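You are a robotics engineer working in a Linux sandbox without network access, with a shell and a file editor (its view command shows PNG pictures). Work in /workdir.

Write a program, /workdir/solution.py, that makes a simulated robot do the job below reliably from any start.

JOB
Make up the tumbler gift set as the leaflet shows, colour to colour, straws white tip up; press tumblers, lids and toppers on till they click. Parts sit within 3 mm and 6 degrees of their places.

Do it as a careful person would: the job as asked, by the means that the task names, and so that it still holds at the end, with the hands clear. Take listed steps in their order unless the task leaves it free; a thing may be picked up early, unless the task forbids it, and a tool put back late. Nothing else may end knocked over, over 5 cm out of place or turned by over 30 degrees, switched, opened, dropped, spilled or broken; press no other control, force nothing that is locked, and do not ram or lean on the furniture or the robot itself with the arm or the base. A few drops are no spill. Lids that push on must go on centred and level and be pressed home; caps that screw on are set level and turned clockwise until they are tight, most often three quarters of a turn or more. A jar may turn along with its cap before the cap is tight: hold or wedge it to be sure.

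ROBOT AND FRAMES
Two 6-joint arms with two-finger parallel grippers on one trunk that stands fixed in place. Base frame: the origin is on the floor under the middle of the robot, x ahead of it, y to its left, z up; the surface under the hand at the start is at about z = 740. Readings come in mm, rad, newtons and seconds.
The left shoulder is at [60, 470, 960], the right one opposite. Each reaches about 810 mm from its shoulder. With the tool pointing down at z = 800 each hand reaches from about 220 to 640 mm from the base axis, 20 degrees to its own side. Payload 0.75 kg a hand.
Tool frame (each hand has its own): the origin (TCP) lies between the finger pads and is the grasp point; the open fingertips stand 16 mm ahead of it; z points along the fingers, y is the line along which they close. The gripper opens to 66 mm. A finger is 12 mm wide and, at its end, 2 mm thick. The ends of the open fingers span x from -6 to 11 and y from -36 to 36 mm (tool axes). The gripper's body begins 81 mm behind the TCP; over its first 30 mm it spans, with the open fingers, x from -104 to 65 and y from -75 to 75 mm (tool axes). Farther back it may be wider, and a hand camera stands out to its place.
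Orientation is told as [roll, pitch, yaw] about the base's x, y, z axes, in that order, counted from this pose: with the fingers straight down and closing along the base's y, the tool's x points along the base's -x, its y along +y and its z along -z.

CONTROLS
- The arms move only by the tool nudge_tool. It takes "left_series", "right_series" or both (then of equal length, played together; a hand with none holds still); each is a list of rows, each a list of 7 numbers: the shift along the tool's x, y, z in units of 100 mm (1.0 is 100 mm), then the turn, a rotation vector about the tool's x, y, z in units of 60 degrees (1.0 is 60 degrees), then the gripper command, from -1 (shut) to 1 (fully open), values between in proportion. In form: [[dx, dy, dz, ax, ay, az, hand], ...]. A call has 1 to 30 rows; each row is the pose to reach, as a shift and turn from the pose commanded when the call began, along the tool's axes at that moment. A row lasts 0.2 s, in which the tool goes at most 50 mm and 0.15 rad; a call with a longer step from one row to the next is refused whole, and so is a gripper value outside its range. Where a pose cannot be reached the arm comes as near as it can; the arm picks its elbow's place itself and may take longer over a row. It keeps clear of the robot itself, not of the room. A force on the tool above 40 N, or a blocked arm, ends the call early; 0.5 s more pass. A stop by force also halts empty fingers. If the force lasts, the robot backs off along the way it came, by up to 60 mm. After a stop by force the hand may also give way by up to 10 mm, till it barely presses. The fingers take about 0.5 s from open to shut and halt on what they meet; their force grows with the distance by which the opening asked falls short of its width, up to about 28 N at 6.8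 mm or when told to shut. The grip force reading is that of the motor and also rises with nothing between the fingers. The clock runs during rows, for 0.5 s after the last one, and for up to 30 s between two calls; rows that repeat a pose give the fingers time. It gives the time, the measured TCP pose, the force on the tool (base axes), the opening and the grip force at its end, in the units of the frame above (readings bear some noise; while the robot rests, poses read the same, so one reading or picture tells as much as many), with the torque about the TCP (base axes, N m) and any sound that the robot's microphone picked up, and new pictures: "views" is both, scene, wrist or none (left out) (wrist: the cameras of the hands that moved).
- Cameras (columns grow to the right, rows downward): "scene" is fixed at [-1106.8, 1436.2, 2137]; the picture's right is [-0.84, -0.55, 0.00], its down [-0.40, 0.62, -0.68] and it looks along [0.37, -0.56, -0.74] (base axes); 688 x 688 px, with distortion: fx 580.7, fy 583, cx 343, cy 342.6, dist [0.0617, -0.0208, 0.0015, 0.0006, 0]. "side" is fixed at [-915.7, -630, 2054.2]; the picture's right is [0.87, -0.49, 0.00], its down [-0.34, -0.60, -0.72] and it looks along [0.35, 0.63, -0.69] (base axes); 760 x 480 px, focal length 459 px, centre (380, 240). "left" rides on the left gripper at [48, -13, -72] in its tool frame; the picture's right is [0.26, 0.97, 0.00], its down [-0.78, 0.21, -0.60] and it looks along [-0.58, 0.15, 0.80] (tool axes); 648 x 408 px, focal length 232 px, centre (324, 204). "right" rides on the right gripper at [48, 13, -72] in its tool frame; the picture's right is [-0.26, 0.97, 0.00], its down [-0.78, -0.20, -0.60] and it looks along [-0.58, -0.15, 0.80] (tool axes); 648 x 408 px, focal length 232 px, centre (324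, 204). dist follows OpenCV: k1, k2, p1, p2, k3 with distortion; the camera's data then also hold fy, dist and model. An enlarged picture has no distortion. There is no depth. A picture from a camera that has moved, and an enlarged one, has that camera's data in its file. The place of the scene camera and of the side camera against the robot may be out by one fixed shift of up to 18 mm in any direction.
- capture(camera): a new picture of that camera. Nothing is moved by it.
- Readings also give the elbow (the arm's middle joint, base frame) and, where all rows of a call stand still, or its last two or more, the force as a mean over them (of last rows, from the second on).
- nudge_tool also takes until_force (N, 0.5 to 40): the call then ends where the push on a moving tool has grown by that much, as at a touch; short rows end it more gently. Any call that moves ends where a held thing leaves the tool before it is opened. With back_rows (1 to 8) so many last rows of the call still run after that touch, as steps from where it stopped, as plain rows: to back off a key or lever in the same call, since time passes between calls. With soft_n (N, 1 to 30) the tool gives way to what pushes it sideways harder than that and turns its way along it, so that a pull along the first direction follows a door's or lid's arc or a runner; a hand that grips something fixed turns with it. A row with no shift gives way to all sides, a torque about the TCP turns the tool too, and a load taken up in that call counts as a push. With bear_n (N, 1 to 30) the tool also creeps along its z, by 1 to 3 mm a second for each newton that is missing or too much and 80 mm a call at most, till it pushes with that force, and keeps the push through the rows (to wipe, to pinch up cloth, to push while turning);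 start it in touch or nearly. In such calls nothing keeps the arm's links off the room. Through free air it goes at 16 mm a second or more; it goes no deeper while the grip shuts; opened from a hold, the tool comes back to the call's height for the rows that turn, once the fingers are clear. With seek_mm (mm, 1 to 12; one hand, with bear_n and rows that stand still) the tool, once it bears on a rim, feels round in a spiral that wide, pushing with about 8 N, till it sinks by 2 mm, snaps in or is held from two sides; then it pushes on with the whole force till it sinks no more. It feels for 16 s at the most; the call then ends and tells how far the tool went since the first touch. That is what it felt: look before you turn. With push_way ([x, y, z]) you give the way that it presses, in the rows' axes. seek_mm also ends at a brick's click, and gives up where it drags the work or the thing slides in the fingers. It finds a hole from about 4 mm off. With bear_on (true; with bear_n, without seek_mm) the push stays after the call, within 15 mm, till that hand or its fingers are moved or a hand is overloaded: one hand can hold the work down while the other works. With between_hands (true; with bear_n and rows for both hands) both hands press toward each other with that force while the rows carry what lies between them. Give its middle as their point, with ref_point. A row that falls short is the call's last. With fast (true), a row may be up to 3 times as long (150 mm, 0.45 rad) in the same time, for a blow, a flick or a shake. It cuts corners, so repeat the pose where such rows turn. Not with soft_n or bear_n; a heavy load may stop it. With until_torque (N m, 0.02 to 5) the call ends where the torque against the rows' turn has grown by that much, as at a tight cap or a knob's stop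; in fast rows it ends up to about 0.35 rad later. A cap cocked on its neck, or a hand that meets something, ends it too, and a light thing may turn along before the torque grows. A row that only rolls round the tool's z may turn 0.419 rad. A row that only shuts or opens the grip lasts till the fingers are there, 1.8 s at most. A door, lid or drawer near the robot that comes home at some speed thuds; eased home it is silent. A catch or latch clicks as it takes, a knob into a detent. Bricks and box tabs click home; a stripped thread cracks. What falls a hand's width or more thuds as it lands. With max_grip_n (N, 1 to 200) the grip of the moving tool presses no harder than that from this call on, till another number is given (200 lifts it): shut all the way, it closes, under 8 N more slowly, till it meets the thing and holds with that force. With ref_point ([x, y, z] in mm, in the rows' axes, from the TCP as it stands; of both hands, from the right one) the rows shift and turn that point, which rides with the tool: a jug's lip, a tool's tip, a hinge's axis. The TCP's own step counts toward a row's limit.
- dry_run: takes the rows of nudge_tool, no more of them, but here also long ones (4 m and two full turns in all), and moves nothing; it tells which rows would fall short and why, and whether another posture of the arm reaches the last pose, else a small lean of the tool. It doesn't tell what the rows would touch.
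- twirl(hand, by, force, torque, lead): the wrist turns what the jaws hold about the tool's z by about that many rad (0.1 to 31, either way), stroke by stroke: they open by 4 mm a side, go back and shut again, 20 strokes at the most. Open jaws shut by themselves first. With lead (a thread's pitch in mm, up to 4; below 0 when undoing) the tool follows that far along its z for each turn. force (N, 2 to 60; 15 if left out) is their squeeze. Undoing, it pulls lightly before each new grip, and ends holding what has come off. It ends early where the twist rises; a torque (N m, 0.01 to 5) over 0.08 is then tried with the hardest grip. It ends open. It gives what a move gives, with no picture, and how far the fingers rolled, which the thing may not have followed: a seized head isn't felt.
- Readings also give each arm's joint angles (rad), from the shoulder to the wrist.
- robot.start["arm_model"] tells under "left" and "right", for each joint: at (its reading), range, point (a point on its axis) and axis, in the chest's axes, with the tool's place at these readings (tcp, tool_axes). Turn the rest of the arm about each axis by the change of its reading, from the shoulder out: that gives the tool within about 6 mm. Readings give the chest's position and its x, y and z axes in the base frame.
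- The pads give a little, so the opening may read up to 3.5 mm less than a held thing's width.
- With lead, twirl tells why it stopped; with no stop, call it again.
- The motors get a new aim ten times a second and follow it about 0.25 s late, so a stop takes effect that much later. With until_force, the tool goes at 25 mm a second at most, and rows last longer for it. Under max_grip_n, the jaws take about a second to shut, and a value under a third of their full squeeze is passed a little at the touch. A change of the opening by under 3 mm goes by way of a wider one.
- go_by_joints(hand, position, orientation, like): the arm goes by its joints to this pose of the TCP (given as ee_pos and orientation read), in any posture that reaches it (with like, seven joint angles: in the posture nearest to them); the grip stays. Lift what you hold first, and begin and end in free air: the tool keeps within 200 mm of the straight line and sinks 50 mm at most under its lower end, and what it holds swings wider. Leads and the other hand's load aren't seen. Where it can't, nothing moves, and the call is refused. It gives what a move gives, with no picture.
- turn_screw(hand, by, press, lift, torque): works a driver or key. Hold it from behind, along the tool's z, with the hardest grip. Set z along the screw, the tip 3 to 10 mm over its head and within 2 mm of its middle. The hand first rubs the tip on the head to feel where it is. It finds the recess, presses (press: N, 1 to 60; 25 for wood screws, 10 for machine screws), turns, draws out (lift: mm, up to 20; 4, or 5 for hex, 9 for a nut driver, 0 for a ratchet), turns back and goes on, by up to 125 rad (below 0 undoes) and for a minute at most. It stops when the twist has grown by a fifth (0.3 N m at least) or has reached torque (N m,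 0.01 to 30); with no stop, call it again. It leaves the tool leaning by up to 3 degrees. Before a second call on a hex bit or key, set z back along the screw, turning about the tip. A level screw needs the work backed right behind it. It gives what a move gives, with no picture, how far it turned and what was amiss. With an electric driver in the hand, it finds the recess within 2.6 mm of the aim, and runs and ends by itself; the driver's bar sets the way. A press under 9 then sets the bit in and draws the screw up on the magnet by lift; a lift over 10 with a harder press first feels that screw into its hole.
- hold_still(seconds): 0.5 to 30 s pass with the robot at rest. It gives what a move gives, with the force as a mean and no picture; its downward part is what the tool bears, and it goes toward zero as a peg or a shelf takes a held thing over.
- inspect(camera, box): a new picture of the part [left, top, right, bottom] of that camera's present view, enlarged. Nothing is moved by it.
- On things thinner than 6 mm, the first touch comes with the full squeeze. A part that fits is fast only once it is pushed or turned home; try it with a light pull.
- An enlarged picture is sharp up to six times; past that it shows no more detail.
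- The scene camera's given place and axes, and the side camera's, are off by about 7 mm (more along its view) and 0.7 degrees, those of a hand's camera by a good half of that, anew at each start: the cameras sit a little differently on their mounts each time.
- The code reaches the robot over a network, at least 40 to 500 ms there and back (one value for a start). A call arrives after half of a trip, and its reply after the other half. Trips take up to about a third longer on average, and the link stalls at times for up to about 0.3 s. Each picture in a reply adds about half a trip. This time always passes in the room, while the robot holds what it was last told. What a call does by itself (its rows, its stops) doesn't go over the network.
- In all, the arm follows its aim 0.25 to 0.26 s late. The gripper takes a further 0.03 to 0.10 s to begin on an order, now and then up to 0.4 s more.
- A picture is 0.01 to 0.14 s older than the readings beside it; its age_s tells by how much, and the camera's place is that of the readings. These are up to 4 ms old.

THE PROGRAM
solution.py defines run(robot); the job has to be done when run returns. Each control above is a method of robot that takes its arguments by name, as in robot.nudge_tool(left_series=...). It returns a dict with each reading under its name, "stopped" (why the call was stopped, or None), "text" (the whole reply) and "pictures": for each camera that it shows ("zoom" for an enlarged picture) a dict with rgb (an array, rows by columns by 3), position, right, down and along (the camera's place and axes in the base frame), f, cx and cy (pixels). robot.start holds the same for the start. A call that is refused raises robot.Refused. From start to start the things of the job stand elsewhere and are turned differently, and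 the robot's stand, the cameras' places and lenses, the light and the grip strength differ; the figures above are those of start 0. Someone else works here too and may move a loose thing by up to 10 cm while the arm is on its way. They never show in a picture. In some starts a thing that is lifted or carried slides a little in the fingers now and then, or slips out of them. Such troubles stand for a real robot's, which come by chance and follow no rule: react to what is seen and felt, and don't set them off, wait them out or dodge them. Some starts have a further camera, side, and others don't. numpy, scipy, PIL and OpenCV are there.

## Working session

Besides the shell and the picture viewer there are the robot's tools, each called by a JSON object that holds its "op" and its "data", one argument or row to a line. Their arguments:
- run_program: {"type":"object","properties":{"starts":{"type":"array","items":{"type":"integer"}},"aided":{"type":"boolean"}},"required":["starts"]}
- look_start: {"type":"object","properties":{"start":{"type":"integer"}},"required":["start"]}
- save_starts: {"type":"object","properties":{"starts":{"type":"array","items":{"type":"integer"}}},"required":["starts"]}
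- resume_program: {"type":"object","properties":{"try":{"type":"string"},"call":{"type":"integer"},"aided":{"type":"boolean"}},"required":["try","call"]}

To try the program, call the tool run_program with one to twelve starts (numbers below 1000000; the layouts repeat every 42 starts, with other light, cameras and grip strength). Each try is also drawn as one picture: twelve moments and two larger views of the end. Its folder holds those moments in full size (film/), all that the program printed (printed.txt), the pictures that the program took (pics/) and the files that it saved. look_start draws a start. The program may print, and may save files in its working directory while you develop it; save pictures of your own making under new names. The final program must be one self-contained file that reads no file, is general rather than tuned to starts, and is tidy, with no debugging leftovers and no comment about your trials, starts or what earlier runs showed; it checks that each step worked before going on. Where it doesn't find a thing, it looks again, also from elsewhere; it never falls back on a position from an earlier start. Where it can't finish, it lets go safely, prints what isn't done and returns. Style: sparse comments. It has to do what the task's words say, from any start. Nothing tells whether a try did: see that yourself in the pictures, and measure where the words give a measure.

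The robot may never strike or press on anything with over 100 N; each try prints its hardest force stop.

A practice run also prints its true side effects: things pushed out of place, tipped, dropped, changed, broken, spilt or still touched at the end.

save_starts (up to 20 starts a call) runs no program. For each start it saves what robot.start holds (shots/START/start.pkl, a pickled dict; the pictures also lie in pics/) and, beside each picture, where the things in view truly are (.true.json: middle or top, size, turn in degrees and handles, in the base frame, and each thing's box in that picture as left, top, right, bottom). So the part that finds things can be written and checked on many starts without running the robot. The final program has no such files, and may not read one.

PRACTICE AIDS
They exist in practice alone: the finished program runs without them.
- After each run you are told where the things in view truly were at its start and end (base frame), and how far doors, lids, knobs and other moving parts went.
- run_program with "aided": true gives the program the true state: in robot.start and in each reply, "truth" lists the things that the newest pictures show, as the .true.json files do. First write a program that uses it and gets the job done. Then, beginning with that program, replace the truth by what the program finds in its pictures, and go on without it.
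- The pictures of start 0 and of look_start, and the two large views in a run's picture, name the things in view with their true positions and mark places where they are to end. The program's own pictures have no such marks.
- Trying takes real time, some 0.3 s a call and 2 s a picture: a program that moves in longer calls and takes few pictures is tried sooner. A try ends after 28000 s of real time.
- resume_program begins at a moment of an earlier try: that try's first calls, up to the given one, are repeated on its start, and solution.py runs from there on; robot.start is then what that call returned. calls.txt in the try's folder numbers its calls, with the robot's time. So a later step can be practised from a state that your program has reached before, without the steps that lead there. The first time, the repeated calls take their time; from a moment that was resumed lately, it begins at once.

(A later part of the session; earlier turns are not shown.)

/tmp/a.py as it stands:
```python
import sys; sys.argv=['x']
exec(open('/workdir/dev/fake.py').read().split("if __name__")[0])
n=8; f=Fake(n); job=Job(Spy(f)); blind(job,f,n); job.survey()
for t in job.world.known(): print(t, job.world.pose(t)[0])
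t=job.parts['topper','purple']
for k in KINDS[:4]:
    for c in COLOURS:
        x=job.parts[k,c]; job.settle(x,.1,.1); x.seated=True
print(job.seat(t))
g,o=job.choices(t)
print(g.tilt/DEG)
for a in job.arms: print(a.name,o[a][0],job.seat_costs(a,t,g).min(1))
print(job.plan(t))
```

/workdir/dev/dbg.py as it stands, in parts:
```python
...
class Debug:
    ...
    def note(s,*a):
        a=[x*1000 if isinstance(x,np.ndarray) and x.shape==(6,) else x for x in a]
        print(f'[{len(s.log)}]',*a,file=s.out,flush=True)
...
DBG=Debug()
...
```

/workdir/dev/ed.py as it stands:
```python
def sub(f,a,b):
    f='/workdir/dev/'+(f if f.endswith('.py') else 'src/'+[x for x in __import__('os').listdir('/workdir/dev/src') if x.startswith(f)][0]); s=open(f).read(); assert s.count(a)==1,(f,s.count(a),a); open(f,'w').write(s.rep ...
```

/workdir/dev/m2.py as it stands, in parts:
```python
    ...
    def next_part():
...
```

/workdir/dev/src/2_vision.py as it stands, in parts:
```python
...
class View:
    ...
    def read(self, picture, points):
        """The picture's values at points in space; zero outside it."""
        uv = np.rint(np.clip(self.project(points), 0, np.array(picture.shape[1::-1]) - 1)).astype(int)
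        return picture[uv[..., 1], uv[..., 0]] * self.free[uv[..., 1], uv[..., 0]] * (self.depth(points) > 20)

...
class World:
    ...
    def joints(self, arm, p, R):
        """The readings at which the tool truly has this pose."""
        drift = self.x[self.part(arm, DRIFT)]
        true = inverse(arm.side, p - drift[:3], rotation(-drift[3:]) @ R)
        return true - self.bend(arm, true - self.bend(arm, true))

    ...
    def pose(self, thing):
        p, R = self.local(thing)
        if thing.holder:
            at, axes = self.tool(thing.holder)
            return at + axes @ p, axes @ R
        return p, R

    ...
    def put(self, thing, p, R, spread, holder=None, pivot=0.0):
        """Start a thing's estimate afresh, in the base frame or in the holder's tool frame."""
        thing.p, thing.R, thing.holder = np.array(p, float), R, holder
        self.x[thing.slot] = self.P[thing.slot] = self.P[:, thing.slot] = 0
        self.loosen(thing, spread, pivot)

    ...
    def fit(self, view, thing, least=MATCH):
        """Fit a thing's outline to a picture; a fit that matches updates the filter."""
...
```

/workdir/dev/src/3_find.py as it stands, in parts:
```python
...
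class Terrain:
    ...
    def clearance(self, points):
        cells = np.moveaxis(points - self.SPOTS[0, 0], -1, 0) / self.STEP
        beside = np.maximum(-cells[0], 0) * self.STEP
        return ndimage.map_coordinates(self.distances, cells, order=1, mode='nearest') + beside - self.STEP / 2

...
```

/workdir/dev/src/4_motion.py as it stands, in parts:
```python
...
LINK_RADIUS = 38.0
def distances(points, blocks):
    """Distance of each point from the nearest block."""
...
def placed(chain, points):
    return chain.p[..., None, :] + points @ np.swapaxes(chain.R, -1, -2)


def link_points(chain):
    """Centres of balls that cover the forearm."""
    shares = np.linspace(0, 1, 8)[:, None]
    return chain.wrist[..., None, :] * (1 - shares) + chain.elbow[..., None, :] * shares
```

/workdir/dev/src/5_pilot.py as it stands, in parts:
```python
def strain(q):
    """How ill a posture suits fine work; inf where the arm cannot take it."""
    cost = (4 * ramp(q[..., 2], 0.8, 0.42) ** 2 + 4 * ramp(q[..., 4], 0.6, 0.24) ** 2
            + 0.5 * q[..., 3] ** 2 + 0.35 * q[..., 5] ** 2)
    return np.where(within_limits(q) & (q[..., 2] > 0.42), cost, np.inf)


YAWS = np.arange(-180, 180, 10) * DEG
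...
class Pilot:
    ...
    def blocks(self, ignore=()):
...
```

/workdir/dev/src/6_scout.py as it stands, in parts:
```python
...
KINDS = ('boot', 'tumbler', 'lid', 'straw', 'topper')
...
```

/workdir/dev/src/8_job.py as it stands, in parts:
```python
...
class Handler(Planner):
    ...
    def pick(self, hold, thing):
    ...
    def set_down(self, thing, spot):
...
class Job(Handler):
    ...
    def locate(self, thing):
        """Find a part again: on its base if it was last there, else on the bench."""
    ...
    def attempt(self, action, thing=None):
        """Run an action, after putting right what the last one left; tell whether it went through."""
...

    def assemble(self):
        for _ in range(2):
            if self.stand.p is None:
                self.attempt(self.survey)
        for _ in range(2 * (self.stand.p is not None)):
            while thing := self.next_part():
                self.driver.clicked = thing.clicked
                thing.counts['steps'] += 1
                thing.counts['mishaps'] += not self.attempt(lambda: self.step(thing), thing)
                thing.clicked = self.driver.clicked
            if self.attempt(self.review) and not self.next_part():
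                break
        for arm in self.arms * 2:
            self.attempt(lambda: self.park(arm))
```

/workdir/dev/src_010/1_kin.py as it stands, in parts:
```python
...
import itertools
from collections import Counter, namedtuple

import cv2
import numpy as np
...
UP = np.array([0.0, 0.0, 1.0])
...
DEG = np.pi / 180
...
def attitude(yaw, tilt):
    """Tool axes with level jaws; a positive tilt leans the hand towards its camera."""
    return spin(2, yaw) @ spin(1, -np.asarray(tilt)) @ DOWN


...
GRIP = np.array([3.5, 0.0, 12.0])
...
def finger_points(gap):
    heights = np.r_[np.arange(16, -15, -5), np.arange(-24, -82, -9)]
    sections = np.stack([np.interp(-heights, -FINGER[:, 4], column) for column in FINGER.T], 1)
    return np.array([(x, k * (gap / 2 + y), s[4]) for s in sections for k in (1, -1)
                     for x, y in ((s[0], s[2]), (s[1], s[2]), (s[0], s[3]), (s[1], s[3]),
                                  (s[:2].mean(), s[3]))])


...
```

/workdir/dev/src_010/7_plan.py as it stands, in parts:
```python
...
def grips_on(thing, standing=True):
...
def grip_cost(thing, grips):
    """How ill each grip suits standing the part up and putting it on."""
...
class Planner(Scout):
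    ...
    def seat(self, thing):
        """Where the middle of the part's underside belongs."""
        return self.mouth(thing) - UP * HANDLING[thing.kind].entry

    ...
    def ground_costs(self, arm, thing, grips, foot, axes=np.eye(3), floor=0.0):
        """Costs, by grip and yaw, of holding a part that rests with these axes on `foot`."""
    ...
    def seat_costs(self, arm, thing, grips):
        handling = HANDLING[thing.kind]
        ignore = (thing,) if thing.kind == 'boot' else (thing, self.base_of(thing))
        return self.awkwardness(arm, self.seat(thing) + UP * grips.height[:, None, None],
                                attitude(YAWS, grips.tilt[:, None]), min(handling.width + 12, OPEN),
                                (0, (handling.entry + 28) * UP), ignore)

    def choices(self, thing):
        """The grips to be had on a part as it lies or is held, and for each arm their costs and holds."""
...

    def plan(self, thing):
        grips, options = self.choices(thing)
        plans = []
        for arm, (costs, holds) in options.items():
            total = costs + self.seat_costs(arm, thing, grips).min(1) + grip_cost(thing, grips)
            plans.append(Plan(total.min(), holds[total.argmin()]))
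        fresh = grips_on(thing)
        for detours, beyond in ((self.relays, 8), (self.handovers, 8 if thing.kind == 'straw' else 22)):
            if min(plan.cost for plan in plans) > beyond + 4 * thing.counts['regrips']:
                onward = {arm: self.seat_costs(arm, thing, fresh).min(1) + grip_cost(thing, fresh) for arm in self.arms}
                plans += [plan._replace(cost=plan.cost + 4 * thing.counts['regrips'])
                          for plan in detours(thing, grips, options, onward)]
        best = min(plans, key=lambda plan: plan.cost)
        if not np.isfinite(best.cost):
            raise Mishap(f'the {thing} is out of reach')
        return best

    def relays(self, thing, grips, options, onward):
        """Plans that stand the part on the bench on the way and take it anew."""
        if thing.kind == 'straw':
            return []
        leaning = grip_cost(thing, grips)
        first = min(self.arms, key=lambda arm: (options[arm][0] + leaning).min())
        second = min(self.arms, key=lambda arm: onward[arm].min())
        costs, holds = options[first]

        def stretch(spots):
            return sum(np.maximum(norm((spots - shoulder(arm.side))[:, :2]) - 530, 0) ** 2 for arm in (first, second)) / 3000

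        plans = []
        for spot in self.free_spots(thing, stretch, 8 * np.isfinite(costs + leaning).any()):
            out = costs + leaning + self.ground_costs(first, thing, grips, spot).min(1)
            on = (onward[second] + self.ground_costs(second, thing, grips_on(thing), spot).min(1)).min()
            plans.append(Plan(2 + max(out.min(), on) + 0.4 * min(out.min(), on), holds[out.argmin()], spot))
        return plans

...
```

```bash
cd /workdir; export OMP_NUM_THREADS=1 OPENBLAS_NUM_THREADS=1; cat >> /tmp/a.py <<'E'
E
sed -i '$d' /tmp/a.py; cat >> /tmp/a.py <<'E'
foot=job.world.pose(t)[0]
for arm in job.arms:
  R=attitude(YAWS,g.tilt[:,None]); pts=foot+UP*g.height[:,None,None]
  res=[]
  for lift in (0,50):
    q=job.world.joints(arm,pts+lift*UP-R@GRIP,R); e=strain(q); fit=np.isfinite(e)
    chain=job.world.chain(arm,np.where(fit[...,None],q,0.5))
    fingers,body,links=placed(chain,finger_points(44)),placed(chain,arm.body),link_points(chain)
    res.append((e,distances(fingers,job.blocks([t])).min(-1),job.clearance(body,[t]).min(-1),job.clearance(links).min(-1)-LINK_RADIUS))
  ok=np.isfinite(res[0][0]+res[1][0])
  rows=[(min(res[0][2][i,k],res[1][2][i,k],res[0][3][i,k],res[1][3][i,k],res[0][1][i,k]),g.tilt[i]/DEG,YAWS[k]/DEG,*[r[j][i,k] for r in res for j in range(4)]) for i,k in zip(*np.nonzero(ok))]
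  print(arm.name); print(np.array(sorted(rows,reverse=True)[:8]))
E
python3 /tmp/a.py | tail -20; diff dev/src_010/4_motion.py dev/src/4_motion.py | head -30
```

```text
left [inf inf inf inf inf inf inf inf inf inf inf inf inf inf inf] [1.5 1.5 1.5 1.6 2.1 5.2 inf inf inf inf 0.  0.  0.7 1.5 2. ]
right [inf inf inf inf inf inf inf inf inf inf inf inf inf inf inf] [1.6 1.5 1.5 1.8 2.5 inf inf inf inf inf 0.  0.  0.6 1.4 1.8]
left
[[ -16.6   30.   -50.     0.1    1.4  -16.6  -10.8    0.    10.1  -11.6   11.5]
 [ -17.8   70.   -80.     3.     0.   -17.8   14.7    2.8    8.2  -11.2   15.3]
 [ -18.2  -50.   100.     1.4    0.   -18.2  -10.9    1.4    7.7  -18.2    2.1]
 [ -18.9  -40.   100.     1.5    0.   -18.9   -9.7    1.5    7.6  -18.2    0.2]
 [ -19.3   60.   -80.     2.2    0.   -19.3    2.1    2.     7.7  -19.3    2.2]
 [ -19.3  -30.  -180.     2.3   -3.3  -19.3   -5.1    2.4   -3.3  -14.2    8. ]
 [ -19.5   50.   -80.     1.4    0.   -19.5  -14.     1.3    7.8  -19.5    2.6]
 [ -19.5   40.   -80.     0.8    0.   -19.5   -6.2    0.7    8.3  -19.5    3.6]]
right
[[ -18.3   50.    50.     2.8  -15.   -18.3   18.8    1.7  -15.   -18.3   18.8]
 [ -20.5   60.    60.     4.7  -12.8  -20.5   50.3    4.1  -11.8  -20.5   53.3]
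 [ -22.2  -50.  -130.     6.   -22.2  -18.2   22.5    4.9  -22.2  -18.2   22.5]
 [ -23.8   50.    40.     2.9   -7.2  -23.8    4.4    1.7   -7.2  -21.4    4.4]
 [ -25.2  -50.  -140.     6.1  -13.9  -25.2    8.4    5.   -13.9  -25.2    8.4]
 [ -25.9   70.    50.     9.   -25.9  -18.9   33.3    9.5  -25.9  -18.    51.9]
 [ -28.6   60.    30.     4.9   -7.3  -28.6   16.     4.2   -7.3  -25.6   16. ]
 [ -29.1  -60.  -150.     4.7  -11.5  -29.1   19.4    4.6  -11.5  -24.5   19.4]]
58c58
< def swept(side, a, b, reach=40.0):
---
> def swept(side, a, b, speed):
60c60
<     length = strides(side, np.linspace(a, b, 9), reach, 0.135).max() * 8
---
>     length = strides(side, np.linspace(a, b, 9), 40 * speed, 0.135).max() * 8
143a144
> TRUNK = [Block(-20, 0, 852, 0, 0, 210, 600)] + [Block(*shoulder(side)[:2], 1010, 65) for side in (-1, 1)]
```

```bash
cd /workdir; cat dev/src/2_vision.py | sed -n 1,600p
```

```text
# ---------------------------------------------------------------- the parts

COLOURS = ('pink', 'teal', 'purple')
HUES = {'pink': (326, 21), 'teal': (177, 19), 'purple': (259, 22), 'wood': (26, 13), 'yellow': (49, 12)}
RING_PITCH = 86.0

# A part is a stack of tubes about its axis, told from the middle of its underside.
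Piece = namedtuple('Piece', 'paint bore radius foot top bevel_foot bevel_top rough x', defaults=(0.0, 0.0, 1.0, 0.0))


def pieces_of(kind, colour):
    if kind == 'stand':
        return [Piece(c, 31.2, 35.3, 22, 30, x=RING_PITCH * (i - 1)) for i, c in enumerate(colour)]
    return {
        'boot': [Piece(colour, 0, 30, 0, 26, 1.5, 0.9)],
        'tumbler': [Piece('swirl', 0, 26.75, 0, 126.7, 1.5), Piece('plain', 24.6, 26.6, 126.7, 130),
                    Piece('mouth', 0, 23.6, 128.9, 129)],
        'lid': [Piece(colour, 0, 27, 8.4, 18), Piece('hidden', 0, 23.3, 0, 8.4)],
        'socket': [Piece('hidden', 5, 8, 0, 30)],
        'straw': [Piece(colour, 0, 4, 0, 145.5, 0.8), Piece('plain', 0, 4.1, 145.5, 164, rough=1.3),
                  Piece('hidden', 0, 3.9, 164, 164.8), Piece('black', 0, 3.0, 164.8, 164.9, rough=1.5)],
        'topper': [Piece(colour, 0, 8.95, 0, 11, 0.3), Piece(colour, 0, 12, 11, 24.2, 2.9, 4.2, 3.0),
                   Piece('yellow', 0, 4.0, 24.6, 26.9, 0, 1.4, 1.5)],
    }[kind]


class Thing:
    def __init__(self, kind, colour, index):
        self.kind, self.colour = kind, colour
        self.slot = slice(index, index + 6)
        self.pieces = pieces_of(kind, colour)
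        self.height = max(piece.top for piece in self.pieces)
        self.radius = max(piece.radius for piece in self.pieces)
        self.p = self.R = self.last = None
        self.holder, self.grasped = None, 0.0
        self.seated = self.clicked = False
        self.counts, self.tried, self.vantages = Counter(), [], []

    def __str__(self):
        return self.kind if self.kind == 'stand' else f'{self.colour} {self.kind}'


def piece_points(piece, margin=0.0, count=12, heights=2):
    """Rings of points about a piece, in the part's frame."""
    ring = spin(2, np.arange(count) * 2 * np.pi / count)[..., 0] * max(piece.radius + margin, 0)
    return np.vstack([ring + [piece.x, 0, z] for z in np.linspace(piece.foot, piece.top, heights)])


def piece_outline(piece, eye, spacing):
    """Points and outward normals of a piece's silhouette, seen from `eye` in the part's frame."""
    r, a, b = piece.radius, piece.bevel_foot, piece.bevel_top
    bore = piece.bore * (piece.paint in COLOURS)
    corners = [(bore, piece.foot), (r - a, piece.foot), (r, piece.foot + a), (r, piece.top - b), (r - b, piece.top)]
    corners += [(bore + 1.5, piece.top), (bore, piece.top - 1.5)] if bore else [(0, piece.top)]
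    corners = np.array(list(dict.fromkeys(corners)), float)
    faces = unit((np.roll(corners, -1, 0) - corners)[:, ::-1] * [1, -1])
    centre = np.array([piece.x, 0, 0])
    eye = eye - centre
    angles = np.linspace(0, 2 * np.pi, int(np.clip(2 * np.pi * r / spacing, 16, 72)), endpoint=False)
    radial = np.stack([np.cos(angles), np.sin(angles), 0 * angles], 1)
    points, normals = [], []
    for i, (reach, z) in enumerate(corners):
        if reach > 0:
            ring = reach * radial + z * UP
            before, after = (f[0] * radial + f[1] * UP for f in (faces[i - 1], faces[i]))
            s, t = ((eye - ring) * before).sum(1), ((eye - ring) * after).sum(1)
            points.append(ring[s * t < 0])
            normals.append((before * abs(t)[:, None] + after * abs(s)[:, None])[s * t < 0])
    length = piece.top - b - piece.foot - a
    if norm(eye[:2]) > r + 1 and length > 2:
        count = int(np.clip(length / spacing, 1, 30))
        heights = piece.foot + a + (np.arange(count) + 0.5) * length / count
        for way in (1, -1):
            angle = np.arctan2(eye[1], eye[0]) + way * np.arccos(r / norm(eye[:2]))
            out = np.array([np.cos(angle), np.sin(angle), 0])
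            points.append(r * out + np.outer(heights, UP))
            normals.append(np.tile(out, (count, 1)))
    return np.concatenate(points) + centre, unit(np.concatenate(normals))


def entries(offset, rays, axis, bore, radius, foot, top):
    """How far rays go before they enter tubes, from origins at `offset` from the tubes; inf where they miss."""
    height, climb = (offset * axis).sum(-1), (rays * axis).sum(-1) + 1e-12
    a, b = 1 - climb ** 2 + 1e-12, (rays * offset).sum(-1) - height * climb
    c = (offset ** 2).sum(-1) - height ** 2
    ends = (foot - height) / climb, (top - height) / climb
    with np.errstate(invalid='ignore'):
        outer, inner = (np.sqrt(b * b - a * (c - r ** 2)) for r in (radius, bore))
        enter = np.maximum(np.minimum(*ends), (-b - outer) / a)
        leave = np.minimum(np.maximum(*ends), (-b + outer) / a)
        enter = np.where(abs(enter * a + b) < inner, (-b + inner) / a, enter)
        return np.where((enter < leave) & (enter > 0), enter, np.inf)


def first_hits(eye, rays, tubes, skip=None):
    """Index of the tube that each ray meets first, or -1."""
    centre = np.array([p + R[:, 0] * piece.x for _, piece, p, R in tubes])
    axis = np.array([R[:, 2] for *_, R in tubes])
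    enter = entries(eye - centre, rays[:, None], axis, *np.array([piece[1:5] for _, piece, *_ in tubes], float).T)
    enter[:, np.arange(len(tubes)) == skip] = np.inf
    return np.where(np.isfinite(enter.min(1)), enter.argmin(1), -1)


# ---------------------------------------------------------------- pictures


def tint(image, colour):
    a = image[..., 0] - (image[..., 1] + image[..., 2]) / 2
    b = (image[..., 1] - image[..., 2]) * 0.866
    chroma = np.hypot(a, b)
    hue, width = HUES[colour]
    off = abs((np.arctan2(b, a) / DEG - hue + 180) % 360 - 180)
    return ramp(off, 1.3 * width, 0.7 * width) * ramp(chroma / (image.max(-1) + 1), 0.15, 0.3) * ramp(chroma, 6, 14)


def white_balance(rgb):
    image = rgb.astype(np.float32)
    high, low = image.max(2), image.min(2)
    grey = image[(high > 90) & (high < 245) & (high - low < 0.25 * high)]
    if len(grey) < 500:
        return np.ones(3, np.float32)
    return 1 / np.median(grey / grey.mean(1, keepdims=True), 0)


def closed(mask, gap):
    size = 2 * int(gap / 2) + 3
    return cv2.morphologyEx(mask, cv2.MORPH_CLOSE, np.ones((size, size), np.uint8))


def sample(image, uv):
    uv = uv.astype(np.float32)
    return cv2.remap(image, uv[..., 0], uv[..., 1], cv2.INTER_LINEAR, borderMode=cv2.BORDER_REPLICATE)


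class View:
    """A hand camera's picture. The filter keeps its place p and axes R up to date."""

    def __init__(self, arm, picture):
        self.arm, self.q = arm, arm.q.copy()
        self.image = picture['rgb'].astype(np.float32) * arm.balance
        self.f = picture['f']
        self.centre = np.array([picture['cx'], picture['cy']]) - 0.5
        self.p = self.R = self.free = None
        self.tints = {}

    def tint(self, colour):
        if colour not in self.tints:
            self.tints[colour] = tint(cv2.GaussianBlur(self.image, (0, 0), 0.7), colour).astype(np.float32)
        return self.tints[colour]

    def field(self, paint, colour, scale):
        """A picture that is high where the paint shows."""
        if paint in ('mouth', 'plain'):
            return -5 * np.log(self.image.mean(2) + 15)
        if paint == 'black':
            return ramp(self.image.max(2), 90, 45)
        if paint == 'swirl':
            return closed(self.tint(colour), 10 * scale)
        return self.tint(paint)

    def depth(self, points):
        return (points - self.p) @ self.R[:, 2]

    def project(self, points):
        d = (points - self.p) @ self.R
        return self.centre + self.f * d[..., :2] / np.maximum(d[..., 2:], 1)

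    def mask(self, hulls):
        """Mark as hidden what is dark and lies where the hands should be."""
        hands = np.zeros(self.image.shape[:2], np.uint8)
        for hull in hulls:
            if self.depth(hull).max() > 10:
                corners = np.clip(self.project(hull), -20000, 20000).astype(np.int32)
                cv2.fillConvexPoly(hands, cv2.convexHull(corners), 1)
        smooth = cv2.blur(self.image, (3, 3))
        hidden = cv2.dilate(hands, np.ones((5, 5))) & (smooth.max(2) < 85) & (np.ptp(smooth, axis=2) < 40)
        hidden[[0, -1]] = hidden[:, [0, -1]] = 1
        self.free = 1 - cv2.dilate(hidden, np.ones((9, 9))).astype(np.float32)

    def read(self, picture, points):
        """The picture's values at points in space; zero outside it."""
        uv = np.rint(np.clip(self.project(points), 0, np.array(picture.shape[1::-1]) - 1)).astype(int)
        return picture[uv[..., 1], uv[..., 0]] * self.free[uv[..., 1], uv[..., 0]] * (self.depth(points) > 20)

    def sees(self, points):
        return self.read(self.free, points) > 0

    def edges(self, uv, normal, paint, colour, window, scale):
        """Offsets along the normals to the best edge of that paint, and where one was found."""
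        margin = int(max(7, 6.5 * scale))
        steps = np.arange(-round(2 * window) - margin, round(2 * window) + margin + 1) / 2
        lines = uv[:, None] + steps[:, None] * normal[:, None]
        tangent = (normal[:, ::-1] * [1, -1])[:, None]
        strip = sum(sample(self.image, lines + k * tangent) for k in (-1, 0, 1)) / 3
        change = 2 * np.gradient(strip, axis=1)
        rise = change.mean(2)
        whole = np.sqrt(((change - rise[..., None]) ** 2).sum(2) + 0.3 * rise ** 2)
        own = tint(strip, paint if paint in HUES else colour or 'wood')

        def at(values, *shifts):
            return np.max([values[:, margin + k:len(steps) - margin + k] for k in shifts], 0)

        def calm(way):
            return 1 / (1 + (at(whole, *way * np.arange(5, margin)) / 3.5) ** 2)

        strength = np.maximum(at(rise, 0), 0) / 2 if paint == 'black' else at(whole, 0)
        if paint in HUES:
            score = at(own, -3, -5) * at(1 - own, 5, 6)
        elif paint == 'black':
            score = ramp(at(strip.max(2), -4), 80, 50)
        elif paint == 'mouth':
            score = 2 * calm(-1) * ramp(at(strip.max(2), -5), 160, 100)
        elif paint == 'swirl':
            score = 1.5 * calm(1) * (1 - at(own, 5))
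        else:
            score = np.maximum(1.5 * calm(1), at(own, 5)) * (1 - at(own, -5))
        steps = steps[margin:-margin]
        score = score * strength * np.exp(-0.5 * (steps / window) ** 2)
        score[:, 1:-1] *= (strength[:, 1:-1] >= strength[:, 2:]) & (strength[:, 1:-1] >= strength[:, :-2])
        best, rows = score[:, 1:-1].argmax(1) + 1, np.arange(len(uv))
        a, b, c = (strength[rows, best + k] for k in (-1, 0, 1))
        return steps[best] + 0.25 * np.clip((a - c) / (a - 2 * b + c - 1e-6), -1, 1), score[rows, best] > 2.5

    def best_shift(self, uv, normal, field, spread, width):
        """The shift in the picture that puts `field` inside an outline and not outside it."""
        reach = min(3 * np.sqrt(np.linalg.eigvalsh(spread)[-1]) + 1, 60)
        ticks = np.linspace(-reach, reach, 2 * int(min(reach, 20)) + 1)
        shifts = np.stack(np.meshgrid(ticks, ticks), -1).reshape(-1, 2)
        width = max(width, 0.6 * (ticks[1] - ticks[0]))
        field = cv2.GaussianBlur(field, (0, 0), 0.6 * width)
        points = uv + shifts[:, None]
        score = np.clip(sample(field, points - width * normal) - sample(field, points + width * normal), -1, 1).mean(1)
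        unlikely = (shifts @ np.linalg.inv(spread + np.eye(2)) * shifts).sum(1)
        return shifts[(score - 0.008 * unlikely).argmax()]


# ---------------------------------------------------------------- the filter

ARM_SPREAD = np.r_[np.array([0.8, 0.8, 0.8, 2.5, 2.5, 3.0]) * DEG, np.array([0.1, 0.15, 0.4, 0.4]) * DEG,
                   4, 4, 4, [0.25 * DEG] * 3, [0.9] * 3, [0.18 * DEG] * 3]
OFFSET, FLEX, MOUNT, DRIFT = slice(0, 6), slice(6, 10), slice(10, 16), slice(16, 22)

Outline = namedtuple('Outline', 'paint points normals rough', defaults=(1.0,))
Fit = namedtuple('Fit', 'seen share surprise')
MATCH = 0.45


def matches(fit, least=MATCH):
    return fit.seen >= 8 and fit.share > least and fit.surprise < 40


class World:
    """Each arm's joint offsets, flex, camera mount and drift, and the pose of every thing."""

    def __init__(self, arms):
        self.arms = arms
        self.things = []
        self.x = np.zeros(2 * len(ARM_SPREAD))
        self.P = np.diag(np.tile(ARM_SPREAD, 2) ** 2)
        self.drifted_at = {arm: arm.q for arm in arms}

    def add(self, kind, colour):
        thing = Thing(kind, colour, len(self.x))
        self.x, self.P = np.pad(self.x, (0, 6)), np.pad(self.P, (0, 6))
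        self.things.append(thing)
        return thing

    def known(self):
        return [thing for thing in self.things if thing.p is not None]

    def part(self, arm, which):
        start = self.arms.index(arm) * len(ARM_SPREAD)
        return slice(start + which.start, start + which.stop)

    def bend(self, arm, q):
        load = gravity(arm.side, q)
        return self.x[self.part(arm, OFFSET)] + load * np.pad(self.x[self.part(arm, FLEX)], 1)

    def chain(self, arm, q):
        """Where the arm truly is when its joints read q."""
        chain = forward(arm.side, q + self.bend(arm, q))
        drift = self.x[self.part(arm, DRIFT)]
        return chain._replace(p=chain.p + drift[:3], R=rotation(drift[3:]) @ chain.R)

    def tool(self, arm):
        return self.chain(arm, arm.q)[:2]

    def joints(self, arm, p, R):
        """The readings at which the tool truly has this pose."""
        drift = self.x[self.part(arm, DRIFT)]
        true = inverse(arm.side, p - drift[:3], rotation(-drift[3:]) @ R)
        return true - self.bend(arm, true - self.bend(arm, true))

    def camera(self, arm, q):
        p, R = self.chain(arm, q)[:2]
        place, axes = camera_mount(arm.side)
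        mount = self.x[self.part(arm, MOUNT)]
        return p + R @ (place + mount[:3]), R @ rotation(mount[3:]) @ axes

    def local(self, thing):
        change = self.x[thing.slot]
        return thing.p + change[:3], rotation(change[3:]) @ thing.R

    def pose(self, thing):
        p, R = self.local(thing)
        if thing.holder:
            at, axes = self.tool(thing.holder)
            return at + axes @ p, axes @ R
        return p, R

    def point(self, thing, height):
        p, R = self.pose(thing)
        return p + R[:, 2] * height

    def stands(self, thing):
        return self.pose(thing)[1][2, 2] > np.cos(15 * DEG)

    def solid(self, thing, margin=0.0):
        """Points whose convex hull holds the thing."""
        p, R = self.pose(thing)
        if thing.kind == 'stand':
            return p + np.array(list(itertools.product((-130, 130), (-61, 61), (0, 30)))) @ R.T
        return p + np.vstack([piece_points(piece, margin) for piece in thing.pieces]) @ R.T

    def scene(self):
        return [(thing, self.pose(thing), self.solid(thing)) for thing in self.known() if not thing.holder]

    def put(self, thing, p, R, spread, holder=None, pivot=0.0):
        """Start a thing's estimate afresh, in the base frame or in the holder's tool frame."""
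        thing.p, thing.R, thing.holder = np.array(p, float), R, holder
        self.x[thing.slot] = self.P[thing.slot] = self.P[:, thing.slot] = 0
        self.loosen(thing, spread, pivot)

    def tie(self, thing, base, p, spread, pivot=0.0):
        """Stand a thing upright at p, with an estimate that follows that of its base."""
        self.put(thing, p, np.eye(3), spread, pivot=pivot)
        follow = carried(np.eye(6), p - self.pose(base)[0])
        self.P[thing.slot] += follow @ self.P[base.slot]
        self.P[:, thing.slot] += self.P[:, base.slot] @ follow.T

    def forget(self, thing):
        thing.last = self.point(thing, thing.height / 2)
        thing.p, thing.holder, thing.seated = None, None, False

    def loosen(self, thing, spread, pivot=0.0):
        twists = carried(np.diag(np.array(spread, float) * [1, 1, 1, DEG, DEG, DEG]), -pivot * thing.R[:, 2])
        self.P[thing.slot, thing.slot] += twists @ twists.T

    def jostle(self, things, spread):
        """These things may have shifted as one."""
        shifts = np.zeros((len(self.x), 2))
        for thing in things:
            shifts[thing.slot][:2] = spread * np.eye(2)
        self.P += shifts @ shifts.T

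    def drift(self, arm, q, at_least=0.0):
        """The part of the arm's error that no model holds is renewed as the arm moves."""
        before, now = forward(arm.side, self.drifted_at[arm]), forward(arm.side, q)
        way = norm(now.p - before.p) + 200 * norm(rotvec(now.R @ before.R.T))
        keep = np.exp(-max(way + 4, at_least) / 250)
        part = self.part(arm, DRIFT)
        self.x[part] *= keep
        self.P[part] *= keep
        self.P[:, part] *= keep
        self.P[part, part] += np.diag(ARM_SPREAD[DRIFT] ** 2) * (1 - keep ** 2)
        self.drifted_at[arm] = q

    def hand_twists(self, arm, q, point):
        chain = self.chain(arm, q)
        joints = np.vstack([levers(arm.side, chain, point).T, chain.axes.T])
        twists = np.zeros((6, len(self.x)))
        twists[:, self.part(arm, OFFSET)] = joints
        twists[:, self.part(arm, FLEX)] = (joints * gravity(arm.side, q))[:, 1:5]
        twists[:, self.part(arm, DRIFT)] = carried(np.eye(6), point - chain.p)
        return twists, np.kron(np.eye(2), chain.R)

    def thing_twists(self, thing, point):
        twists, turned = np.zeros((6, len(self.x))), np.eye(6)
        if thing.holder:
            twists, turned = self.hand_twists(thing.holder, thing.holder.q, point)
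        twists[:, thing.slot] = carried(turned, point - self.pose(thing)[0])
        return twists

    def twists(self, view, thing, point):
        """How a thing (None: the camera's own fingers) moves against the camera with the state."""
        twists, turned = self.hand_twists(view.arm, view.q, point)
        twists = self.thing_twists(thing, point) - twists if thing else 0 * twists
        twists[:, self.part(view.arm, MOUNT)] = -carried(turned, point - view.p)
        return twists

    def doubt(self, thing, base, point):
        """Size and heading of the greatest level uncertainty between two things at a point."""
        twists = (self.thing_twists(thing, point) - self.thing_twists(base, point))[:2]
        sizes, ways = np.linalg.eigh(twists @ self.P @ twists.T)
        return np.sqrt(sizes[1]), np.arctan2(ways[1, 1], ways[0, 1])

    def aim(self, view):
        view.p, view.R = self.camera(view.arm, view.q)

    def view(self, arm, picture):
        view = View(arm, picture)
        self.aim(view)
        hulls = []
        for other in self.arms:
            chain = self.chain(other, other.q)
            parts = finger_hulls(other.gap)
            if other is not arm:
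                parts += [np.array(list(itertools.product(*block))) for block in hand_blocks(other.side)]
                parts = [part + 4 * np.sign(part - part.mean(0)) for part in parts]
            hulls += [chain.p + part @ chain.R.T for part in parts]
        view.mask(hulls)
        return view

    def outlines(self, view, thing):
        """The stretches of a thing's silhouette that nothing hides and that stand out."""
        tubes = [(other, piece, *pose) for other in self.known() for pose in [self.pose(other)]
                 for piece in other.pieces]
        shades = np.array([other.colour if piece.paint == 'swirl' else piece.paint
                           for other, piece, *_ in tubes] + [''])
        found = []
        for i, (other, piece, p, R) in enumerate(tubes):
            if other is not thing or piece.paint == 'hidden':
                continue
            pixel = max(view.depth(p + R @ [piece.x, 0, (piece.foot + piece.top) / 2]), 40) / view.f
            if piece.paint == 'plain' and pixel > 0.8 or piece.radius < 3 * pixel:
                continue
            points, normals = piece_outline(piece, (view.p - p) @ R, 5 * pixel)
            points, normals = p + points @ R.T, normals @ R.T
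            inner = first_hits(view.p, unit(points - normals - view.p), tubes)
            outer = first_hits(view.p, unit(points + max(1.5, 3 * pixel) * normals - view.p), tubes,
                               None if piece.bore else i)
            keep = view.sees(points) & (inner == i) & (shades[outer] != shades[i])
            if piece.paint == 'swirl':
                keep &= (shades[outer] != 'plain') & (shades[outer] != 'mouth')
            if keep.any():
                found.append(Outline(piece.paint, points[keep], normals[keep], piece.rough))
        return found

    def finger_outlines(self, view):
        p, R = self.chain(view.arm, view.q)[:2]
        found = []
        for (a, b, out), way in itertools.product(FINGER_EDGES, (1, -1)):
            a, b = (p + R @ ((np.array(end) + [0, view.arm.gap / 2, 0]) * [1, way, 1]) for end in (a, b))
            normal = unit(np.cross(a - view.p, b - view.p))
            normal *= np.sign(normal @ R @ (np.array(out) * [1, way, 1]))
            found.append(Outline('black', a + np.outer(np.linspace(0.12, 0.88, 8), b - a), np.tile(normal, (8, 1))))
        return found

    def fit(self, view, thing, least=MATCH):
        """Fit a thing's outline to a picture; a fit that matches updates the filter."""
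        before, tries = self.x, []
        for lead in ('mouth', 'plain', 'swirl', None) if thing and thing.kind == 'tumbler' else ('any', None):
            self.x = before
            tries.append(self.descend(view, thing, lead) + (self.x,))
            if matches(tries[-1][0], 0.7) or tries[0][0].seen < 6:
                break
        result, update, self.x = max(tries, key=lambda option: option[0].share - option[0].surprise / 200)
        if matches(result, least):
            self.P = self.P - update[0] @ update[1] @ update[0].T
            self.P = (self.P + self.P.T) / 2
        else:
            self.x = before
        self.aim(view)
        return result

    def descend(self, view, thing, lead):
        """Shift the outline of the leading paint as a whole, then let it close in on the edges."""
        before, result, update = self.x, Fit(0, 0.0, 0.0), None
        for window in (None if lead else 6, 4, 2.5, 2):
            self.aim(view)
            outlines = self.outlines(view, thing) if thing else self.finger_outlines(view)
            seen = sum(len(o.points) for o in outlines)
            if seen < 6:
                return Fit(seen, 0.0, 0.0), None
            if not window:
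                leading = [o for o in outlines if o.paint == lead and len(o.points) > 25]
                outlines = leading or [o for o in outlines if o.paint not in ('plain', 'yellow')]
            origin = self.pose(thing)[0] if thing else view.p
            twists = self.twists(view, thing, origin)
            spread = twists @ self.P @ twists.T
            rows = self.edge_rows(view, thing, outlines, origin, spread, window)
            if rows is None:
                continue
            in_hand = thing is not None and thing.holder is view.arm
            depth = (self.point(thing, thing.grasped) - view.p) * 0.3 / thing.radius if in_hand else np.zeros(3)
            information, pull, share = solve_edges(rows, spread, twists @ (self.x - before), depth)
            gain = np.linalg.inv(np.eye(6) + information @ spread)
            self.x = before + self.P @ twists.T @ gain @ pull
            result = Fit(seen, share, gain @ pull @ spread @ gain @ pull)
            update = self.P @ twists.T, gain @ information
        return result, update

    def edge_rows(self, view, thing, outlines, origin, spread, window):
        """For each outline: offsets in pixels, their gradients, validity, scale and roughness."""
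        rows = []
        for paint, points, normals, rough in outlines:
            uv, normal = view.project(points), unit((normals @ view.R)[:, :2])
            d = (points - view.p) @ view.R
            scale = view.f / np.median(d[:, 2])
            slope = np.c_[normal, -(normal * d[:, :2]).sum(1) / d[:, 2]] * view.f / d[:, 2:] @ view.R.T
            gradient = np.c_[slope, np.cross(points - origin, slope)]
            if window:
                offsets, found = view.edges(uv, normal, paint, thing and thing.colour,
                                            window * max(1, scale / 2.5), scale)
            elif thing and len(uv) >= 6:
                across = scale * view.R[:, :2].T @ carried(np.eye(6), points.mean(0) - origin)[:3]
                shift = view.best_shift(uv, normal, view.field(paint, thing.colour, scale),
                                        across @ spread @ across.T, 1.2 if thing.kind == 'stand' else 2.0)
                offsets, found, scale = normal @ shift, np.ones(len(uv), bool), 2 * scale + 6
            else:
                continue
            rows.append((offsets, gradient, found, scale * rough, rough))
        return rows or None

    def find_mount(self, view):
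        """Place the camera on its hand by the edges of the open fingers."""
        ticks = np.arange(-14, 14.1, 1.5)
        shifts = np.array(list(itertools.product(ticks, repeat=3)))
        R = self.chain(view.arm, view.q).R
        dark = cv2.GaussianBlur(ramp(view.image.max(2), 95, 55).astype(np.float32), (0, 0), 1.5)
        score = -0.013 * (shifts ** 2).sum(1)
        for _, points, normals, _ in self.finger_outlines(view):
            uv, normal = view.project(points - (shifts @ R.T)[:, None]), unit((normals @ view.R)[:, :2])
            score += (sample(dark, uv - 3 * normal) - sample(dark, uv + 3 * normal)).sum(1)
        self.x[self.part(view.arm, MOUNT)][:3] += shifts[score.argmax()]
        return matches(self.fit(view, None))


def solve_edges(rows, spread, moved, depth):
    """Robustly boil edge offsets down to information on the relative pose.

    Each outline may be a little off and a little fat or thin, and the whole may seem off by `depth`.
    """
    offsets, gradient, found = (np.concatenate([row[k] for row in rows]) for k in range(3))
    group = np.concatenate([np.full(len(row[0]), i) for i, row in enumerate(rows)])
    scales, rough = np.array([row[3:] for row in rows]).T
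    slack = np.c_[0.12 * rough[group, None] * gradient[:, :3], (0.25 + 0.08 * scales)[group]]
    slack = (slack[:, None] * np.eye(len(rows))[group][..., None]).reshape(len(group), -1)
    slack = np.c_[slack, gradient[:, :3] @ depth]
    design, wanted = np.c_[gradient, slack], offsets + gradient @ moved
    tolerance = np.maximum(0.9, 0.3 * scales)[group]
    base = found / (0.55 * tolerance) ** 2 / np.maximum(1, np.bincount(group) / 14)[group]
    misfit = offsets / 2
    for _ in range(4):
        weight = base / (1 + (misfit / tolerance) ** 2) ** 2
        square, pull = design.T @ (design * weight[:, None]), design.T @ (weight * wanted)
        loose = np.linalg.inv(square[6:, 6:] + np.eye(slack.shape[1]))
        information = square[:6, :6] - square[:6, 6:] @ loose @ square[6:, :6]
        firm = pull[:6] - square[:6, 6:] @ loose @ pull[6:]
        step = spread @ np.linalg.solve(np.eye(6) + information @ spread, firm)
        misfit = wanted - design @ np.r_[step, loose @ (pull[6:] - square[6:, :6] @ step)]
    return information, firm, (found & (abs(misfit) < tolerance)).mean()
```

```bash
cd /workdir; export OMP_NUM_THREADS=1 OPENBLAS_NUM_THREADS=1; cat dev/ed.py; cp -r dev/src dev/src_011; cat > /tmp/e.py <<'E'
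exec(open('/workdir/dev/ed.py').read())
sub('1','from collections import Counter, namedtuple\n','from collections import Counter, namedtuple\nfrom contextlib import contextmanager\n')
sub('7','''    def plan(self, thing):
        grips, options = self.choices(thing)
''','''    @contextmanager
    def foresight(self, thing):
        """Imagine that the parts which go before this one are on the stand already."""
        world = self.world
        earlier = {part: (part.p, part.R, part.holder) for part in self.parts.values()
                   if KINDS.index(part.kind) < KINDS.index(thing.kind) and not part.seated and not thing.due}
        x, P = world.x.copy(), world.P.copy()
        try:
            for part in earlier:
                world.put(part, self.seat(part), np.eye(3), [0] * 6)
            yield
        finally:
            world.x, world.P = x, P
            for part, state in earlier.items():
                part.p, part.R, part.holder = state

    def onward(self, thing):
        """For each arm, the cost of putting a part on with each grip that it offers standing."""
        grips = grips_on(thing)
        return {arm: self.seat_costs(arm, thing, grips).min(1) + grip_cost(thing, grips) for arm in self.arms}

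    def way_out(self, thing):
        """A plan that moves a part ahead of its turn, if the growing set would shut it in."""
        with self.foresight(thing):
            grips, options = self.choices(thing)
            later = min((costs + grip_cost(thing, grips)).min() for costs, _ in options.values())
            onward = self.onward(thing)
        plans = self.relays(thing, *self.choices(thing), onward) if later > 7 else []
        DBG.note(f'  later {thing} {later:.1f}', [round(plan.cost, 1) for plan in plans])  #D
        return min((plan for plan in plans if plan.cost < later - 1), key=lambda plan: plan.cost, default=None)

    def plan(self, thing):
        grips, options = self.choices(thing)
''')
sub('7','''        fresh = grips_on(thing)
        for detours, beyond in''','''        for detours, beyond in''')
sub('7','''                onward = {arm: self.seat_costs(arm, thing, fresh).min(1) + grip_cost(thing, fresh) for arm in self.arms}
''','')
sub('7','for plan in detours(thing, grips, options, onward)]','for plan in detours(thing, grips, options, self.onward(thing))]')
sub('7','''            on = (onward[second] + self.ground_costs(second, thing, grips_on(thing), spot).min(1)).min()
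''','''            with self.foresight(thing):
                on = (onward[second] + self.ground_costs(second, thing, grips_on(thing), spot).min(1)).min()
''')
sub('7',' and not part.seated and not thing.due}',' and not part.seated and not thing.counts[\'steps\']}')
sub('8','''    def assemble(self):
''','''    def bring_out(self, thing):
        if thing.p is None:
            self.locate(thing)
        if plan := self.way_out(thing):
            self.pick(plan.hold, thing)
            self.set_down(thing, plan.spot)

    def look_ahead(self):
        """Before a tumbler goes on, fetch out the lids and toppers that it would help to shut in."""
        for thing in self.parts.values():
            while thing.kind in ('lid', 'topper') and thing.counts['mishaps'] < 3 and not thing.counts['steps']:
                if self.attempt(lambda: self.bring_out(thing), thing):
                    break
                thing.counts['mishaps'] += 1

    def assemble(self):
''')
sub('8','''            while thing := self.next_part():
''','''            while thing := self.next_part():
                if thing.kind == 'tumbler' and not thing.counts['steps']:
                    self.look_ahead()
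''')
E
python3 /tmp/e.py; (for n in 8 0 2 4 6 10 12 14 16 18 20 22 24 26 28; do python3 dev/fake.py $n > /tmp/f$n.txt 2>&1; done) & (for n in 1 3 5 7 9 11 13 15 17 19 21 23 25 27 29; do python3 dev/fake.py $n > /tmp/f$n.txt 2>&1; done) & sleep 570; grep -h -e MISHAP -e END -e LIMIT /tmp/f?.txt /tmp/f??.txt
```

```text
def sub(f,a,b):
    f='/workdir/dev/'+(f if f.endswith('.py') else 'src/'+[x for x in __import__('os').listdir('/workdir/dev/src') if x.startswith(f)][0]); s=open(f).read(); assert s.count(a)==1,(f,s.count(a),a); open(f,'w').write(s.replace(a,b,1))
END 0 444 769 49 []
END 1 408 695 40 []
END 2 402 675 45 []
END 3 428 726 53 []
END 4 409 666 43 []
END 5 431 741 51 []
END 6 425 713 44 []
END 7 414 680 45 []
END 8 442 740 66 []
END 9 395 689 35 []
END 10 418 706 47 []
END 11 426 709 47 []
[178] MISHAP teal straw: the teal straw is out of reach
[180] MISHAP teal straw: the teal straw is out of reach
[181] MISHAP teal straw: the teal straw is out of reach
[182] MISHAP teal straw: the teal straw is out of reach
[183] MISHAP teal straw: the teal straw is out of reach
[184] MISHAP teal straw: the teal straw is out of reach
[185] MISHAP teal straw: the teal straw is out of reach
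LIMIT [ 0.8  0.1  2.5 -3.1  0.  -0. ] [0.8 0.3 2.5 0.  0.2 3.1]
LIMIT [ 0.8  0.3  2.5 -3.1  0.   3.1] [ 0.8  0.3  2.5 -3.1  0.   3.1]
LIMIT [ 0.8  0.1  2.5 -0.   0.  -0. ] [0.8 0.3 2.5 0.  0.2 0. ]
END 12 395 679 82 ['teal straw', 'teal topper']
END 13 467 795 82 []
END 14 463 807 77 []
END 15 490 839 93 []
END 16 423 716 57 []
END 17 443 744 81 []
END 18 397 667 47 []
```

```bash
cd /workdir; export OMP_NUM_THREADS=1 OPENBLAS_NUM_THREADS=1; grep -n -B12 -A6 -m1 MISHAP /tmp/f12.txt | cut -c1-200; grep -B3 -A3 LIMIT /tmp/f12.txt | cut -c1-200;  for n in $(seq 0 29); do grep later /tmp/f$n.txt | awk -v n=$n '$5>4.5||$5=="inf"{print n, $0}'; done | cut -c1-150
```

```text
149-[165]   travel left lift 0 pull 0 spare 4 ends [24.2 60. ]
150-[166]   travel right lift 0 pull 0 spare 9 ends [60. 33.]
151-[168]   servo [-0. -0. -0.]
152-[169]   servo [-0. -0. -0.]
153-[170]   gap 8.0 ('F', [0, 0, 0], 0)
154-[171]   held cost 17.3 tilt 10 h 151 None [300.   0. 930.] (np.float64(112.53638998762517), array([-0.4, -0.7, -0.6]))
155-[171]   travel right lift 0 pull 0 spare -1 ends [18.  41.1]
156-[172]   travel left lift 0 pull 0 spare 7 ends [60.  35.9]
157-[174]   servo [-0.   0.  -0.2]
158-[175]   servo [-0.   0.  -0.2]
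159-[176]   gap 8.0 ('F', [0, 0, 0], 0)
160-the teal straw is out of reach
161:[178] MISHAP teal straw: the teal straw is out of reach
162-the teal straw is out of reach
163-[180] MISHAP teal straw: the teal straw is out of reach
164-the teal straw is out of reach
165-[181] MISHAP teal straw: the teal straw is out of reach
166-the teal straw is out of reach
167-[182] MISHAP teal straw: the teal straw is out of reach
the teal straw is out of reach
[185] MISHAP teal straw: the teal straw is out of reach
[186]   travel left lift 30 pull 0 spare 3 ends [41.   6.2]
LIMIT [ 0.8  0.1  2.5 -3.1  0.  -0. ] [0.8 0.3 2.5 0.  0.2 3.1]
LIMIT [ 0.8  0.3  2.5 -3.1  0.   3.1] [ 0.8  0.3  2.5 -3.1  0.   3.1]
LIMIT [ 0.8  0.1  2.5 -0.   0.  -0. ] [0.8 0.3 2.5 0.  0.2 0. ]
[190] pink straw: left cost 5.0 tilt 60 yaw -80 h 153 axis z 1.00 None None
[190]   travel right lift 0 pull 0 spare 36 ends [60. 60.]
[191]   travel left lift 60 pull 0 spare 2 ends [ 4.6 33. ]
0 [44]   later purple topper 22.0 [np.float64(4.8), np.float64(5.0), np.float64(5.1), np.float64(5.1), np.float64(4.9), np.float64(4.7), np.float64(4.
4 [45]   later pink lid inf [np.float64(18.2), np.float64(18.0), np.float64(21.0), np.float64(inf), np.float64(inf), np.float64(18.8), np.float64(inf)
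8 [45]   later purple topper inf [np.float64(12.2), np.float64(12.6), np.float64(11.8), np.float64(11.5), np.float64(12.8), np.float64(11.3), np.float
11 [45]   later pink topper inf [np.float64(5.4), np.float64(5.2), np.float64(5.3), np.float64(4.8), np.float64(5.2), np.float64(6.0), np.float64(5.1)
14 [44]   later pink lid inf [np.float64(6.8), np.float64(7.0), np.float64(6.9), np.float64(7.1), np.float64(6.7), np.float64(7.0), np.float64(7.0), n
14 [55]   later teal lid 11.2 [np.float64(14.8), np.float64(14.8), np.float64(15.1), np.float64(14.7), np.float64(16.2), np.float64(14.6), np.float64(
14 [70]   later teal lid 11.2 [np.float64(14.8), np.float64(14.8), np.float64(15.1), np.float64(14.7), np.float64(16.2), np.float64(14.6), np.float64(
14 [85]   later teal lid 11.2 [np.float64(14.8), np.float64(14.8), np.float64(15.1), np.float64(14.7), np.float64(16.2), np.float64(14.6), np.float64(
15 [55]   later purple topper inf [np.float64(15.0), np.float64(15.8), np.float64(15.6), np.float64(15.3), np.float64(15.1), np.float64(14.4), np.floagrep: /tmp/f22.txt: No such file or directory
grep: /tmp/f23.txt: No such file or directory
grep: /tmp/f24.txt: No such file or directory
grep: /tmp/f25.txt: No such file or directory
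grep: /tmp/f26.txt: No such file or directory
grep: /tmp/f27.txt: No such file or directory
grep: /tmp/f28.txt: No such file or directory
grep: /tmp/f29.txt: No such file or directory
```

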